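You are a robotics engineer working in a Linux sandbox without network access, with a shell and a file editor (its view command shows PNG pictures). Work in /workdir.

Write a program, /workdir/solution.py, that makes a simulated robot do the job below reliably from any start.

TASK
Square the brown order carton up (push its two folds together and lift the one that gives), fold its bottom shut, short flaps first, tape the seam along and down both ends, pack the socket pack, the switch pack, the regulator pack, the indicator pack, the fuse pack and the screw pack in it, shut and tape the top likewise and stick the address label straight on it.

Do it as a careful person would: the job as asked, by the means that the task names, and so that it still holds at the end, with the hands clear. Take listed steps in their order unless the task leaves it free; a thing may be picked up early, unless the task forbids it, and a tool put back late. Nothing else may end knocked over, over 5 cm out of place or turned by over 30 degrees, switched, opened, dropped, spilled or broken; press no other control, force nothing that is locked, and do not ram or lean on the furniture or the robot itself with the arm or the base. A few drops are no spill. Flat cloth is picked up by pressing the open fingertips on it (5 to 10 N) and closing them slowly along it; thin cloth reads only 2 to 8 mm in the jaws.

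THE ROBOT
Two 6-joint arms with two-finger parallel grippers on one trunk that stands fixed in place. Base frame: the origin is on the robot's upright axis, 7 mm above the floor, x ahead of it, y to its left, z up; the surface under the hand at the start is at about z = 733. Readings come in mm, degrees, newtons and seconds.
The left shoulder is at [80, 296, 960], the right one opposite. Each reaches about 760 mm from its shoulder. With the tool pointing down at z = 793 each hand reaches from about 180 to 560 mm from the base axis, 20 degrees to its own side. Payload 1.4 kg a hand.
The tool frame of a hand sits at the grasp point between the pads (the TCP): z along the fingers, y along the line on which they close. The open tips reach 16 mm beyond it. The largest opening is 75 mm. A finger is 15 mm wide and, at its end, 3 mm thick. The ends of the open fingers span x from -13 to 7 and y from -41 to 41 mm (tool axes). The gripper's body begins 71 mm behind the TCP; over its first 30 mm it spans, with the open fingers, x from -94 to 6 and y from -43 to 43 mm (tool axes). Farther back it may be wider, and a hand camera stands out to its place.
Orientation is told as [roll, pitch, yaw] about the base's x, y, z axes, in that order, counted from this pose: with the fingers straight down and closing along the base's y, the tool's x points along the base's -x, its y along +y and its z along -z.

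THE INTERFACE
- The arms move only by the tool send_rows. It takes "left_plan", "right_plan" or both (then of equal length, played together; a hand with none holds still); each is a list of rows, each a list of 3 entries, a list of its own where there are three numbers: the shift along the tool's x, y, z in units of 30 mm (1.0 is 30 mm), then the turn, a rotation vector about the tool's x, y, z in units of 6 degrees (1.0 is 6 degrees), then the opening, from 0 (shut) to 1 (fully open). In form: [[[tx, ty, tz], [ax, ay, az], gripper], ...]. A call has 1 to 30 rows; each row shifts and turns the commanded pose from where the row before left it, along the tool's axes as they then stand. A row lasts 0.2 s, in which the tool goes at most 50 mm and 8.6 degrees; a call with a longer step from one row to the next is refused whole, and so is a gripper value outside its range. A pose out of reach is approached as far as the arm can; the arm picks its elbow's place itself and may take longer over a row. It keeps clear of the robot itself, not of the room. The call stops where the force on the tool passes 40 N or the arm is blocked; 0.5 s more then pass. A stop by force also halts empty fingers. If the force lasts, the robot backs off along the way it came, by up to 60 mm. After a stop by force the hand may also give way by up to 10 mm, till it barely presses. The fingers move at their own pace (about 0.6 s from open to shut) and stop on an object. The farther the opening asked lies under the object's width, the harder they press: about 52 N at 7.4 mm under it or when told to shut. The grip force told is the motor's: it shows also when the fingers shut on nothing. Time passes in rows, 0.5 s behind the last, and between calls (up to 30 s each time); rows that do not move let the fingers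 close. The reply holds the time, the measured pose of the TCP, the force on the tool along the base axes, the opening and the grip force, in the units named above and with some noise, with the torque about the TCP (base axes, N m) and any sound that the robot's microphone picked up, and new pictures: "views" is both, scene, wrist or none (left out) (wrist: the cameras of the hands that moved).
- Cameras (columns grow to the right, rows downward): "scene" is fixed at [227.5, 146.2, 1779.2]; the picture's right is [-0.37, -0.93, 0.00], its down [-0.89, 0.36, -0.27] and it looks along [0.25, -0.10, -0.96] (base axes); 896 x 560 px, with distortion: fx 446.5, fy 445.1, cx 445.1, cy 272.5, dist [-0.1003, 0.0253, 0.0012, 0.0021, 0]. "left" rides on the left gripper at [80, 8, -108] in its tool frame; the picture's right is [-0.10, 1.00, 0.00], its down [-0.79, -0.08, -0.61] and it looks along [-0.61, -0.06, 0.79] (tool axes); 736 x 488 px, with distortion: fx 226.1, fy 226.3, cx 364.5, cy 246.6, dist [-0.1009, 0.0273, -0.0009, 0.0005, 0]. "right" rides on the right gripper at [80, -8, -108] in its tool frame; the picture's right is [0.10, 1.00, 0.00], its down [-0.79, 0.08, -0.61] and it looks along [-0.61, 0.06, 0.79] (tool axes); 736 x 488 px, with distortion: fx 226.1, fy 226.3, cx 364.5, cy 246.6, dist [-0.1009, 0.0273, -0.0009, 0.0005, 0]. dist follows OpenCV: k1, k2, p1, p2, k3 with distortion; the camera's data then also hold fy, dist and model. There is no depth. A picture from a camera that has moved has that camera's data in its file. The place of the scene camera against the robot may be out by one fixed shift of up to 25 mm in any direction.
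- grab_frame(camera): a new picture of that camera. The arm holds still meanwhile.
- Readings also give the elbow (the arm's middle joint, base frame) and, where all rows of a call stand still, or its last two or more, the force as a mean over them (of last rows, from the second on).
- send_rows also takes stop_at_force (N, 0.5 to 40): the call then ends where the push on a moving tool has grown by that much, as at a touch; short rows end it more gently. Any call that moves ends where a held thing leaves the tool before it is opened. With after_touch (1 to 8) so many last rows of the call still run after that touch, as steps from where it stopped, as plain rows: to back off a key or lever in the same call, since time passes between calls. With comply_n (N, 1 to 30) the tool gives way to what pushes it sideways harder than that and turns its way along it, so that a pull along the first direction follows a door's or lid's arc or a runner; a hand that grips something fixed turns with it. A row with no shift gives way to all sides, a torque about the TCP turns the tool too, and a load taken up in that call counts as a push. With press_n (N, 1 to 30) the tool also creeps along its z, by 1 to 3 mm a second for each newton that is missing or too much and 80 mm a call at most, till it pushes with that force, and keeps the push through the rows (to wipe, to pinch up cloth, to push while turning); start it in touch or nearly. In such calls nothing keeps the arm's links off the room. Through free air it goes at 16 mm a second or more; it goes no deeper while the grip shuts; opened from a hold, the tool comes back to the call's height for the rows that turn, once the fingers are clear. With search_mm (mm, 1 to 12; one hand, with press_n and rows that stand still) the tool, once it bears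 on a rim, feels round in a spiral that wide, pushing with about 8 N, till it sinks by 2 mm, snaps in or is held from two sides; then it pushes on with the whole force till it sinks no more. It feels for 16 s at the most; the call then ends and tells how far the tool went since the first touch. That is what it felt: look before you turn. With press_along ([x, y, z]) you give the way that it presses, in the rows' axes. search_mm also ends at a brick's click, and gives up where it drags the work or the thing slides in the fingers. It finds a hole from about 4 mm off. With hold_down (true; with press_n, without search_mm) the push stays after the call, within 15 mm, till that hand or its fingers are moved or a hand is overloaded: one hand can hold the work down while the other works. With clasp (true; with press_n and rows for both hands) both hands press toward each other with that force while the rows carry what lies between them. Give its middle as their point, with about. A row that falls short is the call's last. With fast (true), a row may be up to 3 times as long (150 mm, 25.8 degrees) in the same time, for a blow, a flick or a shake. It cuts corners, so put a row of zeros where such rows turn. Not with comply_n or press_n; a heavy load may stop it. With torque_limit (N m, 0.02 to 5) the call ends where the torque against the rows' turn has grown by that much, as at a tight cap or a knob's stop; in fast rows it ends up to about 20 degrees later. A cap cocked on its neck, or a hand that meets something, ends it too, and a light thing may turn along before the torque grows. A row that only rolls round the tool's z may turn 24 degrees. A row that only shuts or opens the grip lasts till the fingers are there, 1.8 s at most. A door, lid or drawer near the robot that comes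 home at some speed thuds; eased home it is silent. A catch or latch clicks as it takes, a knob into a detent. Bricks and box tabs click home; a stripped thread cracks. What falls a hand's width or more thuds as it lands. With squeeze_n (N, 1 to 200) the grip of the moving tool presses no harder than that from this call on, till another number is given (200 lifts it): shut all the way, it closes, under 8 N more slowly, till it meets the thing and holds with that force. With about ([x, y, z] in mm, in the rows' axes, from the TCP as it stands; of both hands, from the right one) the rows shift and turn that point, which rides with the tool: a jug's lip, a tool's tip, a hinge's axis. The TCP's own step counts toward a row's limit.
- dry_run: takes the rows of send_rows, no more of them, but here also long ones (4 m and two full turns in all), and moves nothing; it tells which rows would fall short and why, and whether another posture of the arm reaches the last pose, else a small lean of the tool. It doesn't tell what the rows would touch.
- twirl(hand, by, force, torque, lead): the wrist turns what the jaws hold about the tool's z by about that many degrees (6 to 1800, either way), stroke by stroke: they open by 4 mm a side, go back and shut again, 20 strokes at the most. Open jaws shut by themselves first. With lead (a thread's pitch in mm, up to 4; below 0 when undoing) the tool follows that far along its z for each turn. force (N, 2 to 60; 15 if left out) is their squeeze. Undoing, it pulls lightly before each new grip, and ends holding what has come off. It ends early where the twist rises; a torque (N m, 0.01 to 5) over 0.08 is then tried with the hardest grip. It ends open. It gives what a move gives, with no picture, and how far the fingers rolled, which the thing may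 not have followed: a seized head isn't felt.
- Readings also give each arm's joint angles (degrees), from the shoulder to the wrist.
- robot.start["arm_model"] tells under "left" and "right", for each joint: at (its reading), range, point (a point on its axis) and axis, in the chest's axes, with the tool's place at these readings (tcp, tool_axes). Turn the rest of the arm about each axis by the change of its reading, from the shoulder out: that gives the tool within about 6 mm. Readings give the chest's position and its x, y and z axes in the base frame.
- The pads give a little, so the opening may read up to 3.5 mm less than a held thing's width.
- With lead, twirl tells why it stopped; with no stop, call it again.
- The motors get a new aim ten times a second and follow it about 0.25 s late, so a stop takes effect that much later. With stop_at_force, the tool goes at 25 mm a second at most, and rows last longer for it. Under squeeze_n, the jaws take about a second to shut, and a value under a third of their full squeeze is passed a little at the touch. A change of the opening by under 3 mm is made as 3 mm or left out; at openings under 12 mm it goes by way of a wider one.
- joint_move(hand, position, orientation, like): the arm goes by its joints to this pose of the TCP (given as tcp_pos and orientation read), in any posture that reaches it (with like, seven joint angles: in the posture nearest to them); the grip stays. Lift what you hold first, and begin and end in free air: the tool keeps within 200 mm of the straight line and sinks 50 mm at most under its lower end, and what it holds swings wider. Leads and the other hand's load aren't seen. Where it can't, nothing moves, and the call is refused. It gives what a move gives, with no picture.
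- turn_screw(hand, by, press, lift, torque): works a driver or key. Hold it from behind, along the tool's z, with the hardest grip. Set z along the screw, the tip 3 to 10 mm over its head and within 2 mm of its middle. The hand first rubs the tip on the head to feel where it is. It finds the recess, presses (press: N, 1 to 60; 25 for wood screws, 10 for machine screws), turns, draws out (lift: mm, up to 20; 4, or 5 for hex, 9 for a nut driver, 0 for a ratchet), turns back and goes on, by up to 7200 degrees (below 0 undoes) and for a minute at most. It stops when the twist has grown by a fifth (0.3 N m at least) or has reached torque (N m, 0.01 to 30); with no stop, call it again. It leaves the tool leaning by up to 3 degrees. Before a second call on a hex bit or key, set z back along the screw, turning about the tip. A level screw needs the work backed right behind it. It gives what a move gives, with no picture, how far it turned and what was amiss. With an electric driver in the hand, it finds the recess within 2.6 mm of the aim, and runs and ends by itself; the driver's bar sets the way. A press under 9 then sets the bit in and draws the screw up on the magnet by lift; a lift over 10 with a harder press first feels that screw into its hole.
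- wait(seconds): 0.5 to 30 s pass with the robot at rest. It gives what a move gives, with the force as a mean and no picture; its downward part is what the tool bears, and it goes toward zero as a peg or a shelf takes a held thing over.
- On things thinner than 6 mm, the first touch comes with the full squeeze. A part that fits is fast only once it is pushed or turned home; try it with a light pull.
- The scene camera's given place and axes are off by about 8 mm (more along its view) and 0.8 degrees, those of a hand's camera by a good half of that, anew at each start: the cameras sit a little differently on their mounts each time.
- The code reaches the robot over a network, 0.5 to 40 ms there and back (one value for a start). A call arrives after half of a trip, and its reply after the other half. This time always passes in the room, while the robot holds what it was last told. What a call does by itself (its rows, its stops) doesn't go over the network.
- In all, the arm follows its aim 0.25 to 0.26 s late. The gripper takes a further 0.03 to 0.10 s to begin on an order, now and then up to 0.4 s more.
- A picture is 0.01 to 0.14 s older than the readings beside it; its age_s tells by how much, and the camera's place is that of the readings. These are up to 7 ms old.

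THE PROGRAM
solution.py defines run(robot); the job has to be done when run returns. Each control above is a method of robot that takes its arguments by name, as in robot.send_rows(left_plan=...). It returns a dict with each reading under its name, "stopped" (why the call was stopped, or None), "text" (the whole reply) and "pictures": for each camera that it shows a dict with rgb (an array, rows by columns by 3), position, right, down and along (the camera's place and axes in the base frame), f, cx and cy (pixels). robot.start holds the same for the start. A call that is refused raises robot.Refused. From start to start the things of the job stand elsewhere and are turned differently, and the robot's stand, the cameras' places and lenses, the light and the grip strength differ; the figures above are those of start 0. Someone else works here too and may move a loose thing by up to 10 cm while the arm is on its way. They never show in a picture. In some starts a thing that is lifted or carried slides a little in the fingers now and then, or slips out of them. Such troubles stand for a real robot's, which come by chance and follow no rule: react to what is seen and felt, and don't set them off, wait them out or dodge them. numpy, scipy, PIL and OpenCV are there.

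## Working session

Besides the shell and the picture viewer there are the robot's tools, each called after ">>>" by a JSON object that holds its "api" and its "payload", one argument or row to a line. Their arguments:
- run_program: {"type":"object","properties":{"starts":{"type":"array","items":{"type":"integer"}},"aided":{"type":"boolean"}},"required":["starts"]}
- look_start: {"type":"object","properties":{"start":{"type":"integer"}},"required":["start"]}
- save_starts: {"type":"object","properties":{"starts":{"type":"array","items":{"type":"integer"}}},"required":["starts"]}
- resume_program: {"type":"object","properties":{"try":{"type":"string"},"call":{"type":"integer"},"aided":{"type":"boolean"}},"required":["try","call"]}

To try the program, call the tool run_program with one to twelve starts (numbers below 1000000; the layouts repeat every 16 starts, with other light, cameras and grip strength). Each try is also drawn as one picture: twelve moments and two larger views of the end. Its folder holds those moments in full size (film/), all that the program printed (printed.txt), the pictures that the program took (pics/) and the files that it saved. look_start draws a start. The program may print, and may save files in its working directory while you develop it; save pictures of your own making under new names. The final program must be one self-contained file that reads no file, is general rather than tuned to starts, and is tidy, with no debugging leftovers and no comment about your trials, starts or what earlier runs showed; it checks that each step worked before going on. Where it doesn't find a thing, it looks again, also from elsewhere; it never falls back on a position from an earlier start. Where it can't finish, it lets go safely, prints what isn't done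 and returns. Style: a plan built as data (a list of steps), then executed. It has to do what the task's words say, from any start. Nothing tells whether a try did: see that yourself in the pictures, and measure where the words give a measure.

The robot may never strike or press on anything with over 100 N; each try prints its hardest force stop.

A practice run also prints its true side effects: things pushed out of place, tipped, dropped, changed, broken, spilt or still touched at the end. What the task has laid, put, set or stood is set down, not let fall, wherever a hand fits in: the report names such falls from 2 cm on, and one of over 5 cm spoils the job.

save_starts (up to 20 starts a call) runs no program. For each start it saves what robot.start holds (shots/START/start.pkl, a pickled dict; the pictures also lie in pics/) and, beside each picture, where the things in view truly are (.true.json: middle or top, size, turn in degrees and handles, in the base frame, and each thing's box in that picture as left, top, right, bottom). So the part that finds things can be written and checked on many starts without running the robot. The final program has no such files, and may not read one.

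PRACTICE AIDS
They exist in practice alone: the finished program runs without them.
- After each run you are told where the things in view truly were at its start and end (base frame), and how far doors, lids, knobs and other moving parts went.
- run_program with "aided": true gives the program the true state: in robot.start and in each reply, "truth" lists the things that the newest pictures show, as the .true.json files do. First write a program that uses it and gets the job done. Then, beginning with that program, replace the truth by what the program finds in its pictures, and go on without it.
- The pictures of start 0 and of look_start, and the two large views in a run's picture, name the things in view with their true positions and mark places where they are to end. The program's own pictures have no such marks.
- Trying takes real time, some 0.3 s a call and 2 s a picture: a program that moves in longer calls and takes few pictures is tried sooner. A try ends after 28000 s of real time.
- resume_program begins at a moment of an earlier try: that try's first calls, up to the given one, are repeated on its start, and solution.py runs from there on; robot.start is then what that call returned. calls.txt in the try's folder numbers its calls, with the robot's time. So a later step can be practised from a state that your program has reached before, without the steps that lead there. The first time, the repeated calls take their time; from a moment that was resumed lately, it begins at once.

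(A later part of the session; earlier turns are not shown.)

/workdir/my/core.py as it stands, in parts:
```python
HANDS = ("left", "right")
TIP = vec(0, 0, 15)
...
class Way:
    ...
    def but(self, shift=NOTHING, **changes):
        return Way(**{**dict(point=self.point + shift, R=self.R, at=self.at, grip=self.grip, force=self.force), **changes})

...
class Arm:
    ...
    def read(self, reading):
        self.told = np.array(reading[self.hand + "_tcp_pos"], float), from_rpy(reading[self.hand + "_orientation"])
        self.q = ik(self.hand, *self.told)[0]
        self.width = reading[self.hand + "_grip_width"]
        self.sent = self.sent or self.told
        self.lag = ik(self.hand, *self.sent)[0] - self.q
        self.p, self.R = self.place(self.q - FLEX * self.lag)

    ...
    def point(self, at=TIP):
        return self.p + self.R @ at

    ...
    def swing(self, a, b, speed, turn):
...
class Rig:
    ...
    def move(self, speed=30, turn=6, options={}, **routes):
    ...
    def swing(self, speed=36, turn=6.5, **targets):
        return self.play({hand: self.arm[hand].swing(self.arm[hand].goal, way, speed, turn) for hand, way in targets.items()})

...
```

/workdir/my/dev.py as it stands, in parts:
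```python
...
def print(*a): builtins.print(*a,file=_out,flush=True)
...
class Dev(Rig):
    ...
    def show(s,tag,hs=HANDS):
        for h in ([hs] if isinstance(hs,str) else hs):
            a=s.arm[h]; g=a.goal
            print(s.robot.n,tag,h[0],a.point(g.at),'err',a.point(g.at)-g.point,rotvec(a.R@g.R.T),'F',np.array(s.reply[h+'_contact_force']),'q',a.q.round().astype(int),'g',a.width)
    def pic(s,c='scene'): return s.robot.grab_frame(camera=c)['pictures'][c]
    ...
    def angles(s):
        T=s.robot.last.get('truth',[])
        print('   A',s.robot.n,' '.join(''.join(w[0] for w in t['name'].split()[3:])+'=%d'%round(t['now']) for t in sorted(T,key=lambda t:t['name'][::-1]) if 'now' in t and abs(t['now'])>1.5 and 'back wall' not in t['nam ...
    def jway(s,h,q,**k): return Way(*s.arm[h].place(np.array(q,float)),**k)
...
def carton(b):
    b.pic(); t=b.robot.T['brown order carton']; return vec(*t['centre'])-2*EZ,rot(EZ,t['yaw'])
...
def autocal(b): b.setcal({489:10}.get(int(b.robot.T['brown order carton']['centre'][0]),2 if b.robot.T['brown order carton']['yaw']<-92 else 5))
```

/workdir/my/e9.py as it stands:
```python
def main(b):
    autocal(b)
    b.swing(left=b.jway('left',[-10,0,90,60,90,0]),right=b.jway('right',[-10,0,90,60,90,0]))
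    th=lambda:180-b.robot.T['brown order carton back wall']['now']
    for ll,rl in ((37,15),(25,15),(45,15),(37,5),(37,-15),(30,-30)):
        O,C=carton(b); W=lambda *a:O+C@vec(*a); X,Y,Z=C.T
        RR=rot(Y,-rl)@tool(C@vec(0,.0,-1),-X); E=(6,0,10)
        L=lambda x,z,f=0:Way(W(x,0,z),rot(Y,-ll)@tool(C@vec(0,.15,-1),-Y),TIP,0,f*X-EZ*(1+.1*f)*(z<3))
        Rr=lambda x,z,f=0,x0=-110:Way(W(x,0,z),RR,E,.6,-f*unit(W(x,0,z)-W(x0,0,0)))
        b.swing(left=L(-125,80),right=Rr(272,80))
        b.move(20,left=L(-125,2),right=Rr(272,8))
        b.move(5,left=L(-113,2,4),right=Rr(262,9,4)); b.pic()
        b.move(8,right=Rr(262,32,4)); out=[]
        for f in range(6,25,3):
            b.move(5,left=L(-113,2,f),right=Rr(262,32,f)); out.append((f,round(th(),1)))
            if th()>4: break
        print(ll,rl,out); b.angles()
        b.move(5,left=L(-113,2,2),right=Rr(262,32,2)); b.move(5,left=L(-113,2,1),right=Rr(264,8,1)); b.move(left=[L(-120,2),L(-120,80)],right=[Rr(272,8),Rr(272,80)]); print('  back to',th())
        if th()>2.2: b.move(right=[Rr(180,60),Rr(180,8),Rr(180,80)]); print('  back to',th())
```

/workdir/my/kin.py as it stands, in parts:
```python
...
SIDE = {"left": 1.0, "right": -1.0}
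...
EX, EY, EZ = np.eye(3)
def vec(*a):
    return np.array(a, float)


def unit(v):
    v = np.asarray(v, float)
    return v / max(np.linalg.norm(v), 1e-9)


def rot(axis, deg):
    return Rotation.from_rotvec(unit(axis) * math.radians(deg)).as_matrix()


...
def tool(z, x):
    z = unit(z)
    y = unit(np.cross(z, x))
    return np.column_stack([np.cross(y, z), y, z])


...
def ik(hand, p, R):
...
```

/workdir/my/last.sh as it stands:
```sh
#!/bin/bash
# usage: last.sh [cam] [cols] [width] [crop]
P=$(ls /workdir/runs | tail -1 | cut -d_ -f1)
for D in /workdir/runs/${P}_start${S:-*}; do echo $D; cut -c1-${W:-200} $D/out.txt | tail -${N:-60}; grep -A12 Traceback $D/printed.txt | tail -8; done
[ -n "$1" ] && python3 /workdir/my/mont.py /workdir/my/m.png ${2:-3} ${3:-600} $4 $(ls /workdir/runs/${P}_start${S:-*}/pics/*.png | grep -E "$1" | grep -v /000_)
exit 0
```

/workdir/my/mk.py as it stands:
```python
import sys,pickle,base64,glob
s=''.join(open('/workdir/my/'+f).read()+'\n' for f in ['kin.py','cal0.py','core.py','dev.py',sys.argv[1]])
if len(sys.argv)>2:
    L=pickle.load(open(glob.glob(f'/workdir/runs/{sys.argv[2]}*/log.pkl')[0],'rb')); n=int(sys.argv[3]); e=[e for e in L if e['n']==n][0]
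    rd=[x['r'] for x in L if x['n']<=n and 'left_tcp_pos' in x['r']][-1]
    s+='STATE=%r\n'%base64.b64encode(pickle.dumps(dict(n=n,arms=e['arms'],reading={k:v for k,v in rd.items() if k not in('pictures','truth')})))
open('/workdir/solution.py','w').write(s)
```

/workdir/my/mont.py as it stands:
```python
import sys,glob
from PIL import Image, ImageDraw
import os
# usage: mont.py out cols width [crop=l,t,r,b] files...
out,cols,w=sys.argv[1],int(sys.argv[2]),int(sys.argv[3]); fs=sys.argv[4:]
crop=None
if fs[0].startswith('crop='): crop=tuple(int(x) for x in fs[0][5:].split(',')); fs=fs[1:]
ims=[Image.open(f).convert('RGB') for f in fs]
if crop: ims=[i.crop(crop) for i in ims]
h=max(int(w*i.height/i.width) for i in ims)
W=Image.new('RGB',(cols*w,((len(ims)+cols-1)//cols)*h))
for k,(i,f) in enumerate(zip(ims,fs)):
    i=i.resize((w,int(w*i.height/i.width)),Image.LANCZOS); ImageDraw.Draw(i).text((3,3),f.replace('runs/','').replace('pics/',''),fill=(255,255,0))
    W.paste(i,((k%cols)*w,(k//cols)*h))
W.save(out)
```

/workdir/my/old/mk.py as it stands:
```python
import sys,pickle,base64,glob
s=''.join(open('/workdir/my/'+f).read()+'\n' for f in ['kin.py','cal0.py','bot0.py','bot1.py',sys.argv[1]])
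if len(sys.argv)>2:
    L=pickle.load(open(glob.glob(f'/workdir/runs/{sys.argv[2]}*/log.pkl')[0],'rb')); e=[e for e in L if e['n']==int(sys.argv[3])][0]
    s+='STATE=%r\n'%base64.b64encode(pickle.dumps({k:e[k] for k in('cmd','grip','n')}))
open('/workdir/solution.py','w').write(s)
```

```bash
cd /workdir/my; cat > an10.py <<'E'
from kin import *
np.set_printoptions(precision=0,suppress=True,linewidth=200)
def cs(a): return math.cos(math.radians(a)),math.sin(math.radians(a))
C=rot(EZ,-90); X,Y,Z=C.T
for x,y,z in((400,0,840),(400,0,930),(450,0,840),(450,0,930),(500,0,870),(420,80,870),(420,-80,870)):
    print(x,y,z,' left arm; feasible e-pitch range (below forward) per beta')
    o=''
    for beta in (5,14,25,38):
        ok=[]
        for t in range(-60,200,5):
            c,n=cs(t); e=Y*c-Z*n; cb,sb=cs(beta); R=tool(X*cb+e*sb,-e)
            q,m=ik('left',vec(x,y,z)-113.5*X-R@vec(5,0,15),R)
            if min(m,99 if beta>5 else 99)>2 and abs(q[3])<82 and q[2]>35: ok.append(t)
        o+=f'   b{beta}: {ok[:1]}..{ok[-1:]} n{len(ok)*5}'
    print(o)
E
python3 an10.py
```

```text
400 0 840  left arm; feasible e-pitch range (below forward) per beta
   b5: [15]..[155] n145   b14: [15]..[145] n135   b25: [20]..[140] n125   b38: [25]..[135] n115
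400 0 930  left arm; feasible e-pitch range (below forward) per beta
   b5: [0]..[145] n150   b14: [5]..[135] n135   b25: [10]..[130] n125   b38: [10]..[120] n115
450 0 840  left arm; feasible e-pitch range (below forward) per beta
   b5: [5]..[145] n145   b14: [10]..[135] n130   b25: [15]..[130] n120   b38: [20]..[125] n110
450 0 930  left arm; feasible e-pitch range (below forward) per beta
   b5: [-10]..[135] n150   b14: [-5]..[125] n135   b25: [0]..[120] n125   b38: [5]..[115] n115
500 0 870  left arm; feasible e-pitch range (below forward) per beta
   b5: [-10]..[130] n145   b14: [-5]..[125] n135   b25: [5]..[120] n120   b38: [10]..[110] n105
420 80 870  left arm; feasible e-pitch range (below forward) per beta
   b5: []..[] n0   b14: [20]..[105] n90   b25: [10]..[115] n110   b38: [15]..[115] n105
420 -80 870  left arm; feasible e-pitch range (below forward) per beta
   b5: [10]..[35] n30   b14: [15]..[50] n40   b25: [15]..[150] n75   b38: [20]..[135] n120
```

```bash
cd /workdir/my; cat > e8.py <<'E'
def clasp_way(hand,M,C,f=0,gap=0,beta=38,up=28,t=24):
    s=SIDE[hand]; X,Y,Z=C.T; c,n=cs(t); e=Y*c-Z*n; cb,sb=cs(beta)
    return Way(M-s*(113.5+gap)*X+up*Z,tool(s*X*cb+e*sb,-e),(5,0,15),.8,s*f*X)
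def main(b):
    autocal(b)
    b.swing(left=b.jway('left',[-10,0,90,60,90,0]),right=b.jway('right',[-10,0,90,60,90,0]))
    th=lambda:180-b.robot.T['brown order carton back wall']['now']
    O,C=carton(b); W=lambda *a:O+C@vec(*a); X,Y,Z=C.T
    E=(6,0,10)
    L=lambda x,z,f=0,lean=40:Way(W(x,0,z),rot(Y,-lean)@tool(C@vec(0,.15,-1),-Y),TIP,0,f*X-EZ*(1+.1*f)*(z<3))
    Rr=lambda x,z,f=0,x0=-110,lean=-15,out=0:Way(W(x,0,z),rot(Y,-lean)@tool(C@vec(0,out,-1),-X),E,.6,-f*unit(W(x,0,z)-W(x0,0,0)))
    b.swing(left=L(-125,80),right=Rr(272,80,lean=0))
    b.move(20,left=L(-125,2),right=Rr(272,8,lean=0))
    b.move(5,left=L(-113,2,4),right=Rr(260,9,4,lean=0)); b.pic()
    b.move(8,right=Rr(255,70,4)); b.angles()
    span=lambda:np.linalg.norm(b.arm['left'].point()-b.arm['right'].point(E))
    for f in range(9,28,3):
        b.move(5,left=L(-113,2,f),right=Rr(255,70,f)); print(f,round(span(),1),th())
        if th()>10: break
    else: return
    for a in (35,50,65,80,95):
        c,s=cs(a); f=min(8,2/s); dx=(a-35)*.9
        b.move(8,left=L(-113+dx,2,f),right=Rr(114+dx+150*c,150*s-2-(a-35)*.15,f,dx-110,-5,(a-35)*.005)); b.angles()
    b.show(a); b.pic()
    M=W(dx,0,78.5)
    b.move(8,left=L(-113+dx,2,0),right=Rr(113+dx,125,out=.3))
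    b.move(8,4,right=clasp_way('right',M,C)); b.angles(); b.show('r')
    b.move(left=[L(-135+dx,60,0),clasp_way('left',M,C,gap=20)]); b.angles()
    b.move(5,left=clasp_way('left',M,C)); b.angles(); b.pic()
    K=lambda M,a,f=6,gap=0:{h:clasp_way(h,M,rot(-X,a)@C,f,gap) for h in HANDS}
    b.move(**K(M,0)); b.angles(); b.show('clasp')
    b.move(10,**K(M+EZ*85,0)); b.angles(); b.pic()
    M=vec(430,10,M[2])
    for a in(30,60,90): b.move(10,4,**K(M+EZ*85,a)); b.angles()
    b.show('turned'); b.pic()
    b.move(6,**K(M+EZ*48,90)); b.angles(); b.move(**K(M+EZ*48,90,0)); b.move(6,**K(M+EZ*48,90,0,30)); b.pic(); b.angles()
E
python3 mk.py e8.py
```

```text
(no output)
```

>>> {"api": "run_program", "payload": {
  "starts": [10],
  "aided": true
}}

```text
start 10: the program ran to its end; ended at 17 s after 14 calls; force stops 0; side effects: do carton is still touched; do carton right is still touched; picture: runs/015_start10/film.png
truly, at the start (base frame, mm): brown order carton middle [489.0, 69.0, 736.0], turned -88.0 degrees; socket pack middle [602.0, 272.0, 756.0], turned 158.0 degrees; brown order carton inside top [442.0, 67.0, 813.0], turned -88.0 degrees; switch pack middle [410.0, 289.0, 756.0], turned -162.0 degrees; regulator pack middle [705.0, 265.0, 755.0], turned -99.0 degrees; indicator pack middle [496.0, 355.0, 748.0], turned 168.0 degrees; fuse pack middle [696.0, 123.0, 750.0], turned -18.0 degrees; screw pack middle [704.0, 338.0, 749.0], turned 59.0 degrees; address label middle [525.0, -463.0, 810.0], turned -125.0 degrees; brown order carton back bottom flap middle [404.0, -84.0, 745.0], turned to 0.0 degrees (shut 90.0, open 0.0); brown order carton front bottom flap middle [397.0, 65.0, 736.0], turned to 0.0 degrees (shut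 90.0, open 0.0); brown order carton right bottom flap middle [409.0, -119.0, 739.0], turned to -0.0 degrees (shut 90.0, open 0.0); brown order carton left bottom flap middle [400.0, 101.0, 743.0], turned to 0.0 degrees (shut 90.0, open 0.0); brown order carton back wall middle [495.0, -81.0, 745.0], turned to 178.0 degrees (shut 90.0, open 0.0); brown order carton left wall middle [487.0, 104.0, 743.0], turned to 2.0 degrees (shut 90.0, open 0.0); brown order carton back top flap middle [586.0, -77.0, 745.0], turned to 0.0 degrees (shut 90.0, open 0.0)
truly, at the end (base frame, mm): brown order carton middle [490.0, 75.0, 754.0], turned -88.0 degrees; socket pack middle [602.0, 272.0, 756.0], turned 158.0 degrees; brown order carton inside top [443.0, 85.0, 830.0], turned -88.0 degrees; switch pack middle [410.0, 289.0, 756.0], turned -162.0 degrees; regulator pack middle [705.0, 265.0, 755.0], turned -99.0 degrees; indicator pack middle [496.0, 355.0, 748.0], turned 168.0 degrees; fuse pack middle [696.0, 123.0, 750.0], turned -18.0 degrees; screw pack middle [704.0, 338.0, 749.0], turned 59.0 degrees; address label middle [525.0, -463.0, 810.0], turned -125.0 degrees; brown order carton left wall middle [489.0, 110.0, 755.0], turned to 2.0 degrees (shut 90.0, open 0.0); brown order carton left bottom flap middle [402.0, 107.0, 755.0], turned to 0.0 degrees (shut 90.0, open 0.0); brown order carton back wall middle [496.0, -72.0, 787.0], turned to 178.0 degrees (shut 90.0, open 0.0); brown order carton left top flap middle [576.0, 114.0, 755.0], turned to 0.0 degrees (shut 90.0, open 0.0); brown order carton front bottom flap middle [399.0, 71.0, 754.0], turned to 0.0 degrees (shut 90.0, open 0.0); brown order carton back bottom flap middle [404.0, -75.0, 787.0],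 turned to 0.0 degrees (shut 90.0, open 0.0); brown order carton front top flap middle [582.0, 78.0, 754.0], turned to 0.0 degrees (shut 90.0, open 0.0)
truly, parts that move: brown order carton back bottom flap turns from 90 (shut) to 0 (open) degrees: 0 at the start, 0 to 0 on the way, 0 at the end; brown order carton front bottom flap turns from 90 (shut) to 0 (open) degrees: 0 at the start, 0 to 0 on the way, 0 at the end; brown order carton right bottom flap turns from 90 (shut) to 0 (open) degrees: -0 at the start, -0 to -0 on the way, -0 at the end; brown order carton left bottom flap turns from 90 (shut) to 0 (open) degrees: 0 at the start, 0 to 0 on the way, 0 at the end; brown order carton back wall turns from 90 (shut) to 0 (open) degrees: 178 at the start, 178 to 178 on the way, 178 at the end; brown order carton left wall turns from 90 (shut) to 0 (open) degrees: 2 at the start, 2 to 2 on the way, 2 at the end; brown order carton back top flap turns from 90 (shut) to 0 (open) degrees: 0 at the start, 0 to 0 on the way, 0 at the end; brown order carton left top flap turns from 90 (shut) to 0 (open) degrees: 0 at the start, 0 to 0 on the way, 0 at the end
```

```bash
/workdir/my/last.sh scene 4 440 crop=200,100,700,450
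```

```text
/workdir/runs/015_start10
   A 7 lw=2 [([487.0, 79.0, 753.0], -88.0, 9)]
9 371.7 2.0
12 371.5 2.0
15 371.8 2.0
18 371.4 2.0
21 371.6 2.0
24 371.5 2.0
27 371.8 2.0
```

View /workdir/my/m.png

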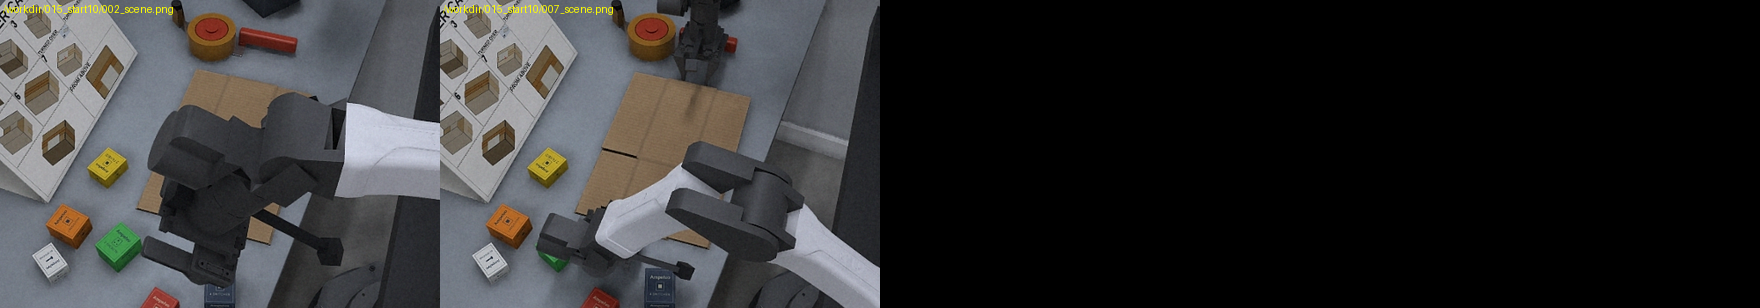

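```bash
cd /workdir/my; cat > e8.py <<'E'
def clasp_way(hand,M,C,f=0,gap=0,beta=38,up=28,t=24):
    s=SIDE[hand]; X,Y,Z=C.T; c,n=cs(t); e=Y*c-Z*n; cb,sb=cs(beta)
    return Way(M-s*(113.5+gap)*X+up*Z,tool(s*X*cb+e*sb,-e),(5,0,15),.8,s*f*X)
def main(b):
    autocal(b)
    b.swing(left=b.jway('left',[-10,0,90,60,90,0]),right=b.jway('right',[-10,0,90,60,90,0]))
    th=lambda:180-b.robot.T['brown order carton back wall']['now']
    O,C=carton(b); W=lambda *a:O+C@vec(*a); X,Y,Z=C.T
    def D(O,C,z,f,side=0): return dict(left=Way(O+C@vec(-70,0,z+8),tool(C@vec(.1,.25,-1),-C[:,1]),TIP,.4,-f*EZ+side*EY),right=Way(O+C@vec(150,0,z+12),tool(C@vec(-.1,.25,-1),-C[:,1]),TIP,.4,-f*EZ+side*EY))
    b.swing(**D(O,C,70,0)); b.move(15,**D(O,C,3,0)); b.move(**D(O,C,3,3))
    O2=O+vec(0,25,0)
    for side in (1,2,3):
        b.move(8,2,**D(O2,C,3,3,side)); print('drag',side,[ (b.arm[h].point()-b.arm[h].goal.point)[1].round(1) for h in HANDS],b.robot.T['brown order carton']['centre'][1]-O[1])
    b.move(**D(O2,C,0,0)); b.move(**D(O2,C,100,0))
    O,C=carton(b); X,Y,Z=C.T
    E=(6,0,15); R=b.arm['right']
    L=lambda x,z,f=0,lean=38:Way(W(x,0,z),rot(Y,-lean)@tool(C@vec(0,.1,-1),-Y),TIP,0,f*X-EZ*(1+.1*f)*(z<3))
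    Rr=lambda x,z,f=0,x0=-110,lean=0,out=0:Way(W(x,0,z),rot(Y,-lean)@tool(C@vec(0,out,-1),-X),E,.5,-f*unit(W(x,0,z)-W(x0,0,4)))
    b.swing(left=L(-125,80,lean=20),right=Rr(275,80))
    b.move(20,left=L(-125,2,lean=20),right=Rr(275,-3)); z0=R.point(E)[2]; print('table',z0-O[2])
    z=7
    for x in (272,268,264):
        b.move(5,right=Rr(x,z)); e=R.point(E)[2]-z0; print('h',round(e,1)); z+=9.2-e
    b.move(5,left=L(-113,2,2),right=Rr(260,z,2)); print('h',R.point(E)[2]-z0); b.move(5,left=L(-113,2,5),right=Rr(260,z,5)); b.pic(); print('h',R.point(E)[2]-z0)
    b.move(8,right=Rr(255,70,5)); b.angles()
    span=lambda:np.linalg.norm(b.arm['left'].point()-b.arm['right'].point(E))
    for f in range(9,28,3):
        b.move(5,left=L(-113,2,f),right=Rr(255,70,f)); print(f,round(span(),1),th())
        if th()>10: break
    else: return
    for a in (35,50,65,80,95):
        c,s=cs(a); f=min(8,2/s); dx=(a-35)*1.2
        b.move(8,left=L(-113+dx,2,f),right=Rr(112+dx+150*c,150*s+2-(a-35)*.1,f,dx-110,-5,0)); b.angles()
    b.show(a); b.pic()
    M=W(dx,0,78.5)
    b.move(8,left=L(-113+dx,2,0),right=Rr(114+dx,125,out=.2))
    b.move(8,4,right=clasp_way('right',M,C)); b.angles()
    b.move(left=[L(-135+dx,60,0),clasp_way('left',M,C,gap=20)]); b.angles()
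    b.move(5,left=clasp_way('left',M,C)); b.angles(); b.pic()
    K=lambda M,a,f=6,gap=0:{h:clasp_way(h,M,rot(-X,a)@C,f,gap) for h in HANDS}
    b.move(**K(M,0)); b.angles(); b.show('clasp')
    b.move(10,**K(M+EZ*85,0)); b.angles(); b.pic()
    M=vec(430,10,M[2])
    for a in(30,60,90): b.move(10,4,**K(M+EZ*85,a)); b.angles()
    b.show('turned'); b.pic()
    b.move(6,**K(M+EZ*48,90)); b.angles(); b.move(**K(M+EZ*48,90,0)); b.move(6,**K(M+EZ*48,90,0,30)); b.pic(); b.angles()
E
python3 mk.py e8.py
```

```text
(no output)
```

>>> {"api": "run_program", "payload": {
  "starts": [10,2],
  "aided": true
}}

```text
start 10: the program ran to its end; ended at 33 s after 27 calls; force stops 0; side effects: none; picture: runs/016_start10/film.png
truly, at the start (base frame, mm): brown order carton middle [489.0, 69.0, 736.0], turned -88.0 degrees; socket pack middle [602.0, 272.0, 756.0], turned 158.0 degrees; brown order carton inside top [442.0, 67.0, 813.0], turned -88.0 degrees; switch pack middle [410.0, 289.0, 756.0], turned -162.0 degrees; regulator pack middle [705.0, 265.0, 755.0], turned -99.0 degrees; indicator pack middle [496.0, 355.0, 748.0], turned 168.0 degrees; fuse pack middle [696.0, 123.0, 750.0], turned -18.0 degrees; screw pack middle [704.0, 338.0, 749.0], turned 59.0 degrees; address label middle [525.0, -463.0, 810.0], turned -125.0 degrees; brown order carton back bottom flap middle [404.0, -84.0, 745.0], turned to 0.0 degrees (shut 90.0, open 0.0); brown order carton front bottom flap middle [397.0, 65.0, 736.0], turned to 0.0 degrees (shut 90.0, open 0.0); brown order carton right bottom flap middle [409.0, -119.0, 739.0], turned to -0.0 degrees (shut 90.0, open 0.0); brown order carton left bottom flap middle [400.0, 101.0, 743.0], turned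 to 0.0 degrees (shut 90.0, open 0.0); brown order carton back wall middle [495.0, -81.0, 745.0], turned to 178.0 degrees (shut 90.0, open 0.0); brown order carton left wall middle [487.0, 104.0, 743.0], turned to 2.0 degrees (shut 90.0, open 0.0); brown order carton back top flap middle [586.0, -77.0, 745.0], turned to 0.0 degrees (shut 90.0, open 0.0)
truly, at the end (base frame, mm): brown order carton middle [491.0, 59.0, 736.0], turned -87.0 degrees; socket pack middle [602.0, 272.0, 756.0], turned 158.0 degrees; brown order carton inside top [444.0, 56.0, 813.0], turned -87.0 degrees; switch pack middle [410.0, 289.0, 756.0], turned -162.0 degrees; regulator pack middle [705.0, 265.0, 755.0], turned -99.0 degrees; indicator pack middle [496.0, 355.0, 748.0], turned 168.0 degrees; fuse pack middle [696.0, 123.0, 750.0], turned -18.0 degrees; screw pack middle [704.0, 338.0, 749.0], turned 59.0 degrees; address label middle [525.0, -463.0, 810.0], turned -125.0 degrees; brown order carton left wall middle [489.0, 94.0, 743.0], turned to 2.0 degrees (shut 90.0, open 0.0); brown order carton left bottom flap middle [402.0, 89.0, 743.0], turned to 0.0 degrees (shut 90.0, open 0.0); brown order carton front bottom flap middle [400.0, 54.0, 736.0], turned to 0.0 degrees (shut 90.0, open 0.0); brown order carton back wall middle [499.0, -91.0, 745.0], turned to 178.0 degrees (shut 90.0, open 0.0); brown order carton left top flap middle [577.0, 98.0, 743.0], turned to 0.0 degrees (shut 90.0, open 0.0); brown order carton back bottom flap middle [408.0, -96.0, 745.0], turned to 0.0 degrees (shut 90.0, open 0.0); brown order carton front top flap middle [582.0, 63.0, 736.0], turned to 0.0 degrees (shut 90.0, open 0.0)
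truly, parts that move: brown order carton back bottom flap turns from 90 (shut) to 0 (open) degrees: 0 at the start, 0 to 0 on the way, 0 at the end; brown order carton front bottom flap turns from 90 (shut) to 0 (open) degrees: 0 at the start, 0 to 0 on the way, 0 at the end; brown order carton right bottom flap turns from 90 (shut) to 0 (open) degrees: -0 at the start, -0 to -0 on the way, -0 at the end; brown order carton left bottom flap turns from 90 (shut) to 0 (open) degrees: 0 at the start, 0 to 0 on the way, 0 at the end; brown order carton back wall turns from 90 (shut) to 0 (open) degrees: 178 at the start, 178 to 178 on the way, 178 at the end; brown order carton left wall turns from 90 (shut) to 0 (open) degrees: 2 at the start, 2 to 2 on the way, 2 at the end; brown order carton back top flap turns from 90 (shut) to 0 (open) degrees: 0 at the start, 0 to 0 on the way, 0 at the end; brown order carton left top flap turns from 90 (shut) to 0 (open) degrees: 0 at the start, 0 to 0 on the way, 0 at the end

start 2: the program ran to its end; ended at 32 s after 27 calls; force stops 0; side effects: none; picture: runs/016_start2/film.png
truly, at the start (base frame, mm): brown order carton middle [424.0, 123.0, 752.0], turned -97.0 degrees; socket pack middle [487.0, 476.0, 772.0], turned 13.0 degrees; brown order carton inside top [378.0, 129.0, 828.0], turned -97.0 degrees; switch pack middle [324.0, 330.0, 772.0], turned -52.0 degrees; regulator pack middle [586.0, 477.0, 771.0], turned 158.0 degrees; indicator pack middle [660.0, 334.0, 764.0], turned 102.0 degrees; fuse pack middle [452.0, 341.0, 766.0], turned -84.0 degrees; screw pack middle [613.0, 162.0, 765.0], turned -1.0 degrees; address label middle [439.0, -387.0, 825.0], turned -97.0 degrees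; brown order carton back bottom flap middle [316.0, -15.0, 761.0], turned to 0.0 degrees (shut 90.0, open 0.0); brown order carton back wall middle [407.0, -26.0, 761.0], turned to 178.0 degrees (shut 90.0, open 0.0); brown order carton front bottom flap middle [334.0, 134.0, 752.0], turned to 0.0 degrees (shut 90.0, open 0.0); brown order carton left bottom flap middle [342.0, 168.0, 758.0], turned to 0.0 degrees (shut 90.0, open 0.0); brown order carton back top flap middle [497.0, -37.0, 761.0], turned to 0.0 degrees (shut 90.0, open 0.0); brown order carton left wall middle [429.0, 158.0, 758.0], turned to 2.0 degrees (shut 90.0, open 0.0); red tape gun middle [386.0, -230.0, 779.0], turned -7.0 degrees
truly, at the end (base frame, mm): brown order carton middle [419.0, 112.0, 752.0], turned -95.0 degrees; socket pack middle [487.0, 476.0, 772.0], turned 13.0 degrees; brown order carton inside top [372.0, 116.0, 828.0], turned -95.0 degrees; switch pack middle [324.0, 330.0, 772.0], turned -52.0 degrees; regulator pack middle [586.0, 477.0, 771.0], turned 158.0 degrees; indicator pack middle [660.0, 334.0, 764.0], turned 102.0 degrees; fuse pack middle [452.0, 341.0, 766.0], turned -84.0 degrees; screw pack middle [613.0, 162.0, 765.0], turned -1.0 degrees; address label middle [439.0, -387.0, 825.0], turned -97.0 degrees; brown order carton left wall middle [422.0, 147.0, 758.0], turned to 2.0 degrees (shut 90.0, open 0.0); brown order carton left bottom flap middle [335.0, 154.0, 758.0], turned to 0.0 degrees (shut 90.0, open 0.0); brown order carton front bottom flap middle [328.0, 120.0, 752.0], turned to 0.0 degrees (shut 90.0, open 0.0); brown order carton left top flap middle [510.0, 139.0, 758.0], turned to 0.0 degrees (shut 90.0, open 0.0); brown order carton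 front top flap middle [510.0, 104.0, 752.0], turned to 0.0 degrees (shut 90.0, open 0.0); brown order carton back wall middle [406.0, -37.0, 761.0], turned to 178.0 degrees (shut 90.0, open 0.0); brown order carton back top flap middle [497.0, -45.0, 761.0], turned to 0.0 degrees (shut 90.0, open 0.0)
truly, parts that move: brown order carton back bottom flap turns from 90 (shut) to 0 (open) degrees: 0 at the start, 0 to 0 on the way, 0 at the end; brown order carton back wall turns from 90 (shut) to 0 (open) degrees: 178 at the start, 178 to 178 on the way, 178 at the end; brown order carton front bottom flap turns from 90 (shut) to 0 (open) degrees: 0 at the start, 0 to 0 on the way, 0 at the end; brown order carton left bottom flap turns from 90 (shut) to 0 (open) degrees: 0 at the start, 0 to 0 on the way, 0 at the end; brown order carton back top flap turns from 90 (shut) to 0 (open) degrees: 0 at the start, 0 to 0 on the way, 0 at the end; brown order carton left wall turns from 90 (shut) to 0 (open) degrees: 2 at the start, 2 to 2 on the way, 2 at the end; brown order carton left top flap turns from 90 (shut) to 0 (open) degrees: 0 at the start, 0 to 0 on the way, 0 at the end; brown order carton front top flap turns from 90 (shut) to 0 (open) degrees: 0 at the start, 0 to 0 on the way, 0 at the end
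```

```bash
/workdir/my/last.sh scene 4 400 crop=200,100,700,450
```

```text
/workdir/runs/016_start10
drag 1 [np.float64(-6.9), np.float64(-2.1)] 12.0
drag 2 [np.float64(-5.5), np.float64(-0.8)] 13.0
drag 3 [np.float64(-2.2), np.float64(3.2)] 16.0
table 1.3550564025160838
h 1.3
h 11.4
h 12.2
h 14.325753060179636
h 17.696143779149224
   A 20 lw=2 [([490.0, 75.0, 736.0], -87.0, 0)]
9 292.0 2.0
12 261.7 2.0
15 234.0 2.0
18 207.6 2.0
21 183.4 2.0
24 158.3 2.0
27 138.3 2.0
/workdir/runs/016_start2
drag 1 [np.float64(-9.4), np.float64(-3.7)] 12.0
drag 2 [np.float64(-7.7), np.float64(0.1)] 13.0
drag 3 [np.float64(-3.1), np.float64(13.0)] 17.0
table 11.209389867129516
  !limit right [ 20.  33. 111.  37.  89. 119.] [ 393. -130.  757.]
h -1.1
  !limit right [ 21.  32. 110.  39.  89. 119.] [ 393. -126.  767.]
h 5.1
  !limit right [ 21.  32. 109.  41.  89. 120.] [ 394. -122.  771.]
h 9.2
  !limit right [ 22.  33. 108.  39.  87. 120.] [ 394. -118.  771.]
h 13.471235688846377
  !limit right [ 23.  33. 108.  37.  84. 120.] [ 394. -118.  771.]
h 21.124714115334882
  !limit right [ 24.  27. 103.  47.  84. 121.] [ 395. -113.  820.]
   A 20 lw=2 [([423.0, 129.0, 752.0], -96.0, 0)]
  !limit right [ 24.  27. 103.  45.  83. 121.] [ 395. -113.  820.]
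9 298.0 2.0
  !limit right [ 25.  27. 103.  42.  78. 121.] [ 395. -113.  820.]
12 268.9 2.0
  !limit right [ 26.  27. 102.  39.  75. 121.] [ 395. -113.  820.]
15 242.6 2.0
  !limit right [ 26.  27. 102.  37.  72. 121.] [ 395. -113.  820.]
18 220.0 2.0
  !limit right [ 27.  27. 102.  35.  70. 121.] [ 395. -113.  820.]
21 197.2 2.0
  !limit right [ 28.  27. 102.  32.  67. 121.] [ 395. -113.  820.]
24 178.7 2.0
  !limit right [ 29.  27. 101.  30.  64. 121.] [ 395. -113.  820.]
27 160.0 2.0
```

```bash
cd /workdir/my; cat > e8.py <<'E'
def clasp_way(hand,M,C,f=0,gap=0,beta=38,up=28,t=24):
    s=SIDE[hand]; X,Y,Z=C.T; c,n=cs(t); e=Y*c-Z*n; cb,sb=cs(beta)
    return Way(M-s*(113.5+gap)*X+up*Z,tool(s*X*cb+e*sb,-e),(5,0,15),.8,s*f*X)
def main(b):
    autocal(b)
    b.swing(left=b.jway('left',[-10,0,90,60,90,0]),right=b.jway('right',[-10,0,90,60,90,0]))
    th=lambda:180-b.robot.T['brown order carton back wall']['now']
    O,C=carton(b); W=lambda *a:O+C@vec(*a); X,Y,Z=C.T
    E=(0,13,15); R=b.arm['right']
    L=lambda x,z,f=0,lean=36:Way(W(x,0,z),rot(Y,-lean)@tool(C@vec(0,.1,-1),-Y),TIP,0,f*X-EZ*(1+.1*f)*(z<3))
    Rr=lambda x,z,f=0,x0=-110,lean=20,out=.1:Way(W(x,0,z),rot(Y,lean)@tool(C@vec(0,out,-1),-Y),E,20/75,-f*unit(W(x,0,z)-W(x0,0,4)))
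    b.swing(left=L(-125,80),right=Rr(272,80))
    b.move(20,left=L(-125,2),right=Rr(272,4)); b.show('down')
    b.move(5,left=L(-110,2),right=Rr(254,4)); b.show('touch'); b.move(5,left=L(-113,2,5),right=Rr(260,8,5)); b.pic()
    b.move(8,right=Rr(255,70,5)); b.angles()
    span=lambda:np.linalg.norm(b.arm['left'].point()-b.arm['right'].point(E))
    for f in range(9,28,3):
        b.move(5,left=L(-113,2,f),right=Rr(255,70,f)); print(f,round(span(),1),th())
        if span()<340: return
        if th()>10: break
    else: return
    for a in (35,50,65,80,95):
        c,s=cs(a); f=min(8,2/s); dx=(a-35)*1.2
        b.move(8,left=L(-113+dx,2,f),right=Rr(110+dx+150*c,150*s+2,f,dx-110,20+(a-35)*.5,.2)); b.angles()
    b.show(a); b.pic()
    M=W(dx,0,78.5); w=clasp_way('right',M,C); w=w.but(R=rot(Y,10)@w.R,shift=X*5)
    b.move(8,4,left=L(-113+dx,2,0),right=w.but(EZ*18)); b.angles()
    b.move(8,4,right=[w,clasp_way('right',M,C)]); b.angles()
    b.move(left=[L(-135+dx,60,0),clasp_way('left',M,C,gap=20)]); b.angles()
    b.move(5,left=clasp_way('left',M,C)); b.angles(); b.pic()
    K=lambda M,a,f=6,gap=0:{h:clasp_way(h,M,rot(-X,a)@C,f,gap) for h in HANDS}
    b.move(**K(M,0)); b.angles(); b.show('clasp')
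    b.move(10,**K(M+EZ*85,0)); b.angles(); b.pic()
    M=vec(430,10,M[2]); C=rot(EZ,-90); X=C[:,0]
    for a in(30,60,90): b.move(10,4,**K(M+EZ*85,a)); b.angles()
    b.show('turned'); b.pic()
    b.move(6,**K(M+EZ*48,90)); b.angles(); b.move(**K(M+EZ*48,90,0)); b.move(6,**K(M+EZ*48,90,0,30)); b.pic(); b.angles()
E
python3 mk.py e8.py
```

```text
(no output)
```

>>> {"api": "run_program", "payload": {
  "starts": [10,2],
  "aided": true
}}

```text
start 10: the program ran to its end; ended at 22 s after 16 calls; force stops 1, the hardest at 40 N; side effects: do carton right is still touched; do carton back is still touched; do carton left is still touched; picture: runs/017_start10/film.png
truly, at the start (base frame, mm): brown order carton middle [489.0, 69.0, 736.0], turned -88.0 degrees; socket pack middle [602.0, 272.0, 756.0], turned 158.0 degrees; brown order carton inside top [442.0, 67.0, 813.0], turned -88.0 degrees; switch pack middle [410.0, 289.0, 756.0], turned -162.0 degrees; regulator pack middle [705.0, 265.0, 755.0], turned -99.0 degrees; indicator pack middle [496.0, 355.0, 748.0], turned 168.0 degrees; fuse pack middle [696.0, 123.0, 750.0], turned -18.0 degrees; screw pack middle [704.0, 338.0, 749.0], turned 59.0 degrees; address label middle [525.0, -463.0, 810.0], turned -125.0 degrees; brown order carton back bottom flap middle [404.0, -84.0, 745.0], turned to 0.0 degrees (shut 90.0, open 0.0); brown order carton front bottom flap middle [397.0, 65.0, 736.0], turned to 0.0 degrees (shut 90.0, open 0.0); brown order carton right bottom flap middle [409.0, -119.0, 739.0], turned to -0.0 degrees (shut 90.0, open 0.0); brown order carton left bottom flap middle [400.0, 101.0, 743.0], turned to 0.0 degrees (shut 90.0, open 0.0); brown order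 carton back wall middle [495.0, -81.0, 745.0], turned to 178.0 degrees (shut 90.0, open 0.0); brown order carton left wall middle [487.0, 104.0, 743.0], turned to 2.0 degrees (shut 90.0, open 0.0); brown order carton back top flap middle [586.0, -77.0, 745.0], turned to 0.0 degrees (shut 90.0, open 0.0)
truly, at the end (base frame, mm): brown order carton middle [499.0, 64.0, 743.0], turned -89.0 degrees; socket pack middle [602.0, 272.0, 756.0], turned 158.0 degrees; brown order carton inside top [452.0, 68.0, 819.0], turned -89.0 degrees; switch pack middle [410.0, 289.0, 756.0], turned -162.0 degrees; regulator pack middle [705.0, 265.0, 755.0], turned -99.0 degrees; indicator pack middle [496.0, 355.0, 748.0], turned 168.0 degrees; fuse pack middle [696.0, 123.0, 750.0], turned -18.0 degrees; screw pack middle [704.0, 338.0, 749.0], turned 59.0 degrees; address label middle [525.0, -463.0, 810.0], turned -125.0 degrees; brown order carton left wall middle [498.0, 131.0, 800.0], turned to 50.0 degrees (shut 90.0, open 0.0); brown order carton right wall middle [501.0, -92.0, 810.0], turned to 50.0 degrees (shut 90.0, open 0.0); brown order carton left bottom flap middle [410.0, 129.0, 800.0], turned to 0.0 degrees (shut 90.0, open 0.0); brown order carton left top flap middle [585.0, 132.0, 799.0], turned to 0.0 degrees (shut 90.0, open 0.0); brown order carton right bottom flap middle [414.0, -93.0, 810.0], turned to -0.0 degrees (shut 90.0, open 0.0); brown order carton back wall middle [500.0, -25.0, 867.0], turned to 130.0 degrees (shut 90.0, open 0.0); brown order carton right top flap middle [588.0, -91.0, 809.0], turned to -0.0 degrees (shut 90.0, open 0.0)
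truly, parts that move: brown order carton back bottom flap turns from 90 (shut) to 0 (open) degrees: 0 at the start, 0 to 0 on the way, 0 at the end; brown order carton front bottom flap turns from 90 (shut) to 0 (open) degrees: 0 at the start, 0 to 0.2 on the way, 0.2 at the end; brown order carton right bottom flap turns from 90 (shut) to 0 (open) degrees: -0 at the start, -0 to -0 on the way, -0 at the end; brown order carton left bottom flap turns from 90 (shut) to 0 (open) degrees: 0 at the start, 0 to 0 on the way, 0 at the end; brown order carton back wall turns from 90 (shut) to 0 (open) degrees: 178 at the start, 130 to 178 on the way, 130 at the end; brown order carton left wall turns from 90 (shut) to 0 (open) degrees: 2 at the start, 2 to 50 on the way, 50 at the end; brown order carton back top flap turns from 90 (shut) to 0 (open) degrees: 0 at the start, 0 to 0 on the way, 0 at the end; brown order carton left top flap turns from 90 (shut) to 0 (open) degrees: 0 at the start, 0 to 0 on the way, 0 at the end

start 2: the program ran to its end; ended at 13 s after 9 calls; force stops 0; side effects: none; picture: runs/017_start2/film.png
truly, at the start (base frame, mm): brown order carton middle [424.0, 123.0, 752.0], turned -97.0 degrees; socket pack middle [487.0, 476.0, 772.0], turned 13.0 degrees; brown order carton inside top [378.0, 129.0, 828.0], turned -97.0 degrees; switch pack middle [324.0, 330.0, 772.0], turned -52.0 degrees; regulator pack middle [586.0, 477.0, 771.0], turned 158.0 degrees; indicator pack middle [660.0, 334.0, 764.0], turned 102.0 degrees; fuse pack middle [452.0, 341.0, 766.0], turned -84.0 degrees; screw pack middle [613.0, 162.0, 765.0], turned -1.0 degrees; address label middle [439.0, -387.0, 825.0], turned -97.0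 degrees; brown order carton back bottom flap middle [316.0, -15.0, 761.0], turned to 0.0 degrees (shut 90.0, open 0.0); brown order carton back wall middle [407.0, -26.0, 761.0], turned to 178.0 degrees (shut 90.0, open 0.0); brown order carton front bottom flap middle [334.0, 134.0, 752.0], turned to 0.0 degrees (shut 90.0, open 0.0); brown order carton left bottom flap middle [342.0, 168.0, 758.0], turned to 0.0 degrees (shut 90.0, open 0.0); brown order carton back top flap middle [497.0, -37.0, 761.0], turned to 0.0 degrees (shut 90.0, open 0.0); brown order carton left wall middle [429.0, 158.0, 758.0], turned to 2.0 degrees (shut 90.0, open 0.0); red tape gun middle [386.0, -230.0, 779.0], turned -7.0 degrees
truly, at the end (base frame, mm): socket pack middle [487.0, 476.0, 772.0], turned 13.0 degrees; brown order carton inside top [375.0, 113.0, 828.0], turned -97.0 degrees; switch pack middle [324.0, 330.0, 772.0], turned -52.0 degrees; regulator pack middle [586.0, 477.0, 771.0], turned 158.0 degrees; indicator pack middle [660.0, 334.0, 764.0], turned 102.0 degrees; fuse pack middle [452.0, 341.0, 766.0], turned -84.0 degrees; screw pack middle [613.0, 162.0, 765.0], turned -1.0 degrees; address label middle [439.0, -387.0, 825.0], turned -97.0 degrees; brown order carton left wall middle [426.0, 143.0, 758.0], turned to 2.0 degrees (shut 90.0, open 0.0); brown order carton right wall middle [399.0, -76.0, 754.0], turned to 2.0 degrees (shut 90.0, open 0.0); brown order carton back wall middle [403.0, -41.0, 761.0], turned to 178.0 degrees (shut 90.0, open 0.0); brown order carton left bottom flap middle [339.0, 153.0, 758.0], turned to 0.0 degrees (shut 90.0, open 0.0); brown order carton left top flap middle [512.0, 132.0, 758.0], turned to 0.0 degrees (shut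 90.0, open 0.0); brown order carton right top flap middle [486.0, -86.0, 754.0], turned to -0.0 degrees (shut 90.0, open 0.0); brown order carton right bottom flap middle [312.0, -65.0, 754.0], turned to -0.0 degrees (shut 90.0, open 0.0); red tape gun middle [385.0, -235.0, 779.0], turned -11.0 degrees
truly, parts that move: brown order carton back bottom flap turns from 90 (shut) to 0 (open) degrees: 0 at the start, 0 to 0 on the way, 0 at the end; brown order carton back wall turns from 90 (shut) to 0 (open) degrees: 178 at the start, 178 to 178 on the way, 178 at the end; brown order carton front bottom flap turns from 90 (shut) to 0 (open) degrees: 0 at the start, 0 to 0 on the way, 0 at the end; brown order carton left bottom flap turns from 90 (shut) to 0 (open) degrees: 0 at the start, 0 to 0 on the way, 0 at the end; brown order carton back top flap turns from 90 (shut) to 0 (open) degrees: 0 at the start, 0 to 0 on the way, 0 at the end; brown order carton left wall turns from 90 (shut) to 0 (open) degrees: 2 at the start, 2 to 2 on the way, 2 at the end; brown order carton left top flap turns from 90 (shut) to 0 (open) degrees: 0 at the start, 0 to 0 on the way, 0 at the end; brown order carton front top flap turns from 90 (shut) to 0 (open) degrees: 0 at the start, 0 to 0 on the way, 0 at the end
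```

```bash
/workdir/my/last.sh scene 4 400 crop=200,100,700,450
```

```text
/workdir/runs/017_start10
4 down l [482.9 194.5 739. ] err [-1.7  0.6  3. ] [-0.   0.4  0.2] F [-0.4  1.3  5.1] q [ 0 54 88 30 55  7] g 0.0
4 down r [ 498.5 -201.6  745.1] err [0.1 1.2 7.1] [ 0.2 -0.3  0.3] F [ 0.4 -1.2  7. ] q [ 3 60 70 48 69  0] g 19.6
5 touch l [482.7 192.9 739.1] err [-2.4 14.   3.1] [0.2 1.5 1.6] F [-0.2  6.2  6.3] q [ 0 54 88 29 55  9] g 0.0
5 touch r [ 499.  -200.6  744.3] err [  1.1 -15.8   6.3] [-1.2  0.2 -1.2] F [ 0.8 -4.9  8.6] q [ 3 60 70 48 71  2] g 19.8
   A 8 lw=2 [([488.0, 78.0, 752.0], -88.0, 8)]
9 370.2 2.0
12 369.8 2.0
15 369.6 2.0
18 361.3 26.099999999999994
   A 13 lw=28 [([490.0, 71.0, 737.0], -88.0, 1)]
   A 14 lw=28 [([491.0, 72.0, 747.0], -88.0, 5)]
   A 15 lw=29 [([494.0, 72.0, 753.0], -87.0, 9)]
  >> 16 ['stopped in row 4 (left hand): the force on the tool passed its limit at 40 N (the readings are from after the stop); the commanded pose is now the measured one']
HALT
/workdir/runs/017_start2
4 down l [438.8 247.3 755.3] err [-0.4  0.3  3.3] [-0.2 -0.2 -0.2] F [-2.5  1.2  7.1] q [ -7  50  93  39  53 -13] g 0.0
4 down r [ 399.7 -125.1  784.8] err [ 8.8 21.9 30.8] [ 6.  -2.2  1.1] F [-2.1  1.  12.4] q [ 13  32 114  20  68  24] g 19.8
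5 touch l [439.5 244.2 755.9] err [ 2.1 12.   3.9] [ 1. -0.  1.] F [1.9 4.5 4.9] q [ -7  48  94  38  54 -10] g 0.0
5 touch r [ 406.  -116.1  770.9] err [12.9 13.  16.9] [ 3.5 -2.8  0.8] F [-2.1  1.5  5.7] q [ 15  35 112  18  71  26] g 20.1
   A 8 lw=2 [([423.0, 115.0, 752.0], -98.0, 0)]
9 308.4 2.0
```

```bash
cd /workdir/my; python3 - <<'E'
s=open('e8.py').read()
s=s.replace("b.move(5,left=L(-110,2),right=Rr(254,4)); b.show('touch'); b.move(5,left=L(-113,2,5),right=Rr(260,8,5)); b.pic()","b.move(5,left=L(-119,2,5),right=Rr(262,7,5)); b.show('push'); b.pic(); O=O-X*5")
s=s.replace("b.move(20,left=L(-125,2),right=Rr(272,4)); b.show('down')","b.move(20,left=L(-121,2),right=Rr(269,7))")
s=s.replace('''    for a in (35,50,65,80,95):
        c,s=cs(a); f=min(8,2/s); dx=(a-35)*1.2
        b.move(8,left=L(-113+dx,2,f),''','''    for a,dx,lz in ((35,0,2),(55,0,2),(65,10,14),(80,40,14),(95,70,14)):
        c,s=cs(a); f=min(8,2/s)
        b.move(8,left=L(-115+dx+(lz-2)*c/s,lz,f),''')
s=s.replace("left=L(-113+dx,2,0),right=w","left=L(-115+dx,14,0),right=w")
open('e8.py','w').write(s)
E
python3 mk.py e8.py
```

```text
(no output)
```

>>> {"api": "run_program", "payload": {
  "starts": [10],
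  "aided": true
}}

```text
start 10: the program ran to its end; ended at 47 s after 33 calls; force stops 0; side effects: none; picture: runs/018_start10/film.png
truly, at the start (base frame, mm): brown order carton middle [489.0, 69.0, 736.0], turned -88.0 degrees; socket pack middle [602.0, 272.0, 756.0], turned 158.0 degrees; brown order carton inside top [442.0, 67.0, 813.0], turned -88.0 degrees; switch pack middle [410.0, 289.0, 756.0], turned -162.0 degrees; regulator pack middle [705.0, 265.0, 755.0], turned -99.0 degrees; indicator pack middle [496.0, 355.0, 748.0], turned 168.0 degrees; fuse pack middle [696.0, 123.0, 750.0], turned -18.0 degrees; screw pack middle [704.0, 338.0, 749.0], turned 59.0 degrees; address label middle [525.0, -463.0, 810.0], turned -125.0 degrees; brown order carton back bottom flap middle [404.0, -84.0, 745.0], turned to 0.0 degrees (shut 90.0, open 0.0); brown order carton front bottom flap middle [397.0, 65.0, 736.0], turned to 0.0 degrees (shut 90.0, open 0.0); brown order carton right bottom flap middle [409.0, -119.0, 739.0], turned to -0.0 degrees (shut 90.0, open 0.0); brown order carton left bottom flap middle [400.0, 101.0, 743.0], turned to 0.0 degrees (shut 90.0, open 0.0); brown order carton back wall middle [495.0, -81.0, 745.0], turned to 178.0 degrees (shut 90.0, open 0.0); brown order carton left wall middle [487.0, 104.0, 743.0], turned to 2.0 degrees (shut 90.0, open 0.0); brown order carton back top flap middle [586.0, -77.0, 745.0], turned to 0.0 degrees (shut 90.0, open 0.0)
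truly, at the end (base frame, mm): brown order carton middle [596.0, 102.0, 736.0], turned -100.0 degrees; socket pack middle [602.0, 272.0, 756.0], turned 158.0 degrees; brown order carton inside top [550.0, 110.0, 813.0], turned -100.0 degrees; switch pack middle [410.0, 289.0, 756.0], turned -162.0 degrees; regulator pack middle [705.0, 265.0, 755.0], turned -99.0 degrees; indicator pack middle [496.0, 355.0, 748.0], turned 168.0 degrees; fuse pack middle [760.0, 140.0, 750.0], turned -10.0 degrees; screw pack middle [704.0, 338.0, 749.0], turned 59.0 degrees; address label middle [525.0, -463.0, 810.0], turned -125.0 degrees; brown order carton left bottom flap middle [520.0, 170.0, 787.0], turned to -1.2 degrees (shut 90.0, open 0.0); brown order carton right bottom flap middle [480.0, -49.0, 784.0], turned to 1.2 degrees (shut 90.0, open 0.0); brown order carton front bottom flap middle [506.0, 118.0, 736.0], turned to 0.2 degrees (shut 90.0, open 0.0); brown order carton back bottom flap middle [485.0, 3.0, 834.0], turned to 0.0 degrees (shut 90.0, open 0.0); brown order carton right wall middle [566.0, -66.0, 784.0], turned to 38.6 degrees (shut 90.0, open 0.0); brown order carton left wall middle [605.0, 153.0, 787.0], turned to 38.6 degrees (shut 90.0, open 0.0); brown order carton back wall middle [575.0, -14.0, 834.0], turned to 141.4 degrees (shut 90.0, open 0.0)
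truly, parts that move: brown order carton back bottom flap turns from 90 (shut) to 0 (open) degrees: 0 at the start, 0 to 0 on the way, 0 at the end; brown order carton front bottom flap turns from 90 (shut) to 0 (open) degrees: 0 at the start, 0 to 0.2 on the way, 0.2 at the end; brown order carton right bottom flap turns from 90 (shut) to 0 (open) degrees: -0 at the start, -0 to 1.6 on the way, 1.2 at the end; brown order carton left bottom flap turns from 90 (shut) to 0 (open) degrees: 0 at the start, -1.2 to 0.4 on the way, -1.2 at the end; brown order carton back wall turns from 90 (shut) to 0 (open) degrees: 178 at the start, 85.2 to 178 on the way, 141.4 at the end; brown order carton left wall turns from 90 (shut) to 0 (open) degrees: 2 at the start, 2 to 94.8 on the way, 38.6 at the end; brown order carton back top flap turns from 90 (shut) to 0 (open) degrees: 0 at the start, 0 to 0 on the way, 0 at the end; brown order carton left top flap turns from 90 (shut) to 0 (open) degrees: 0 at the start, 0 to 0 on the way, -0 at the end
```

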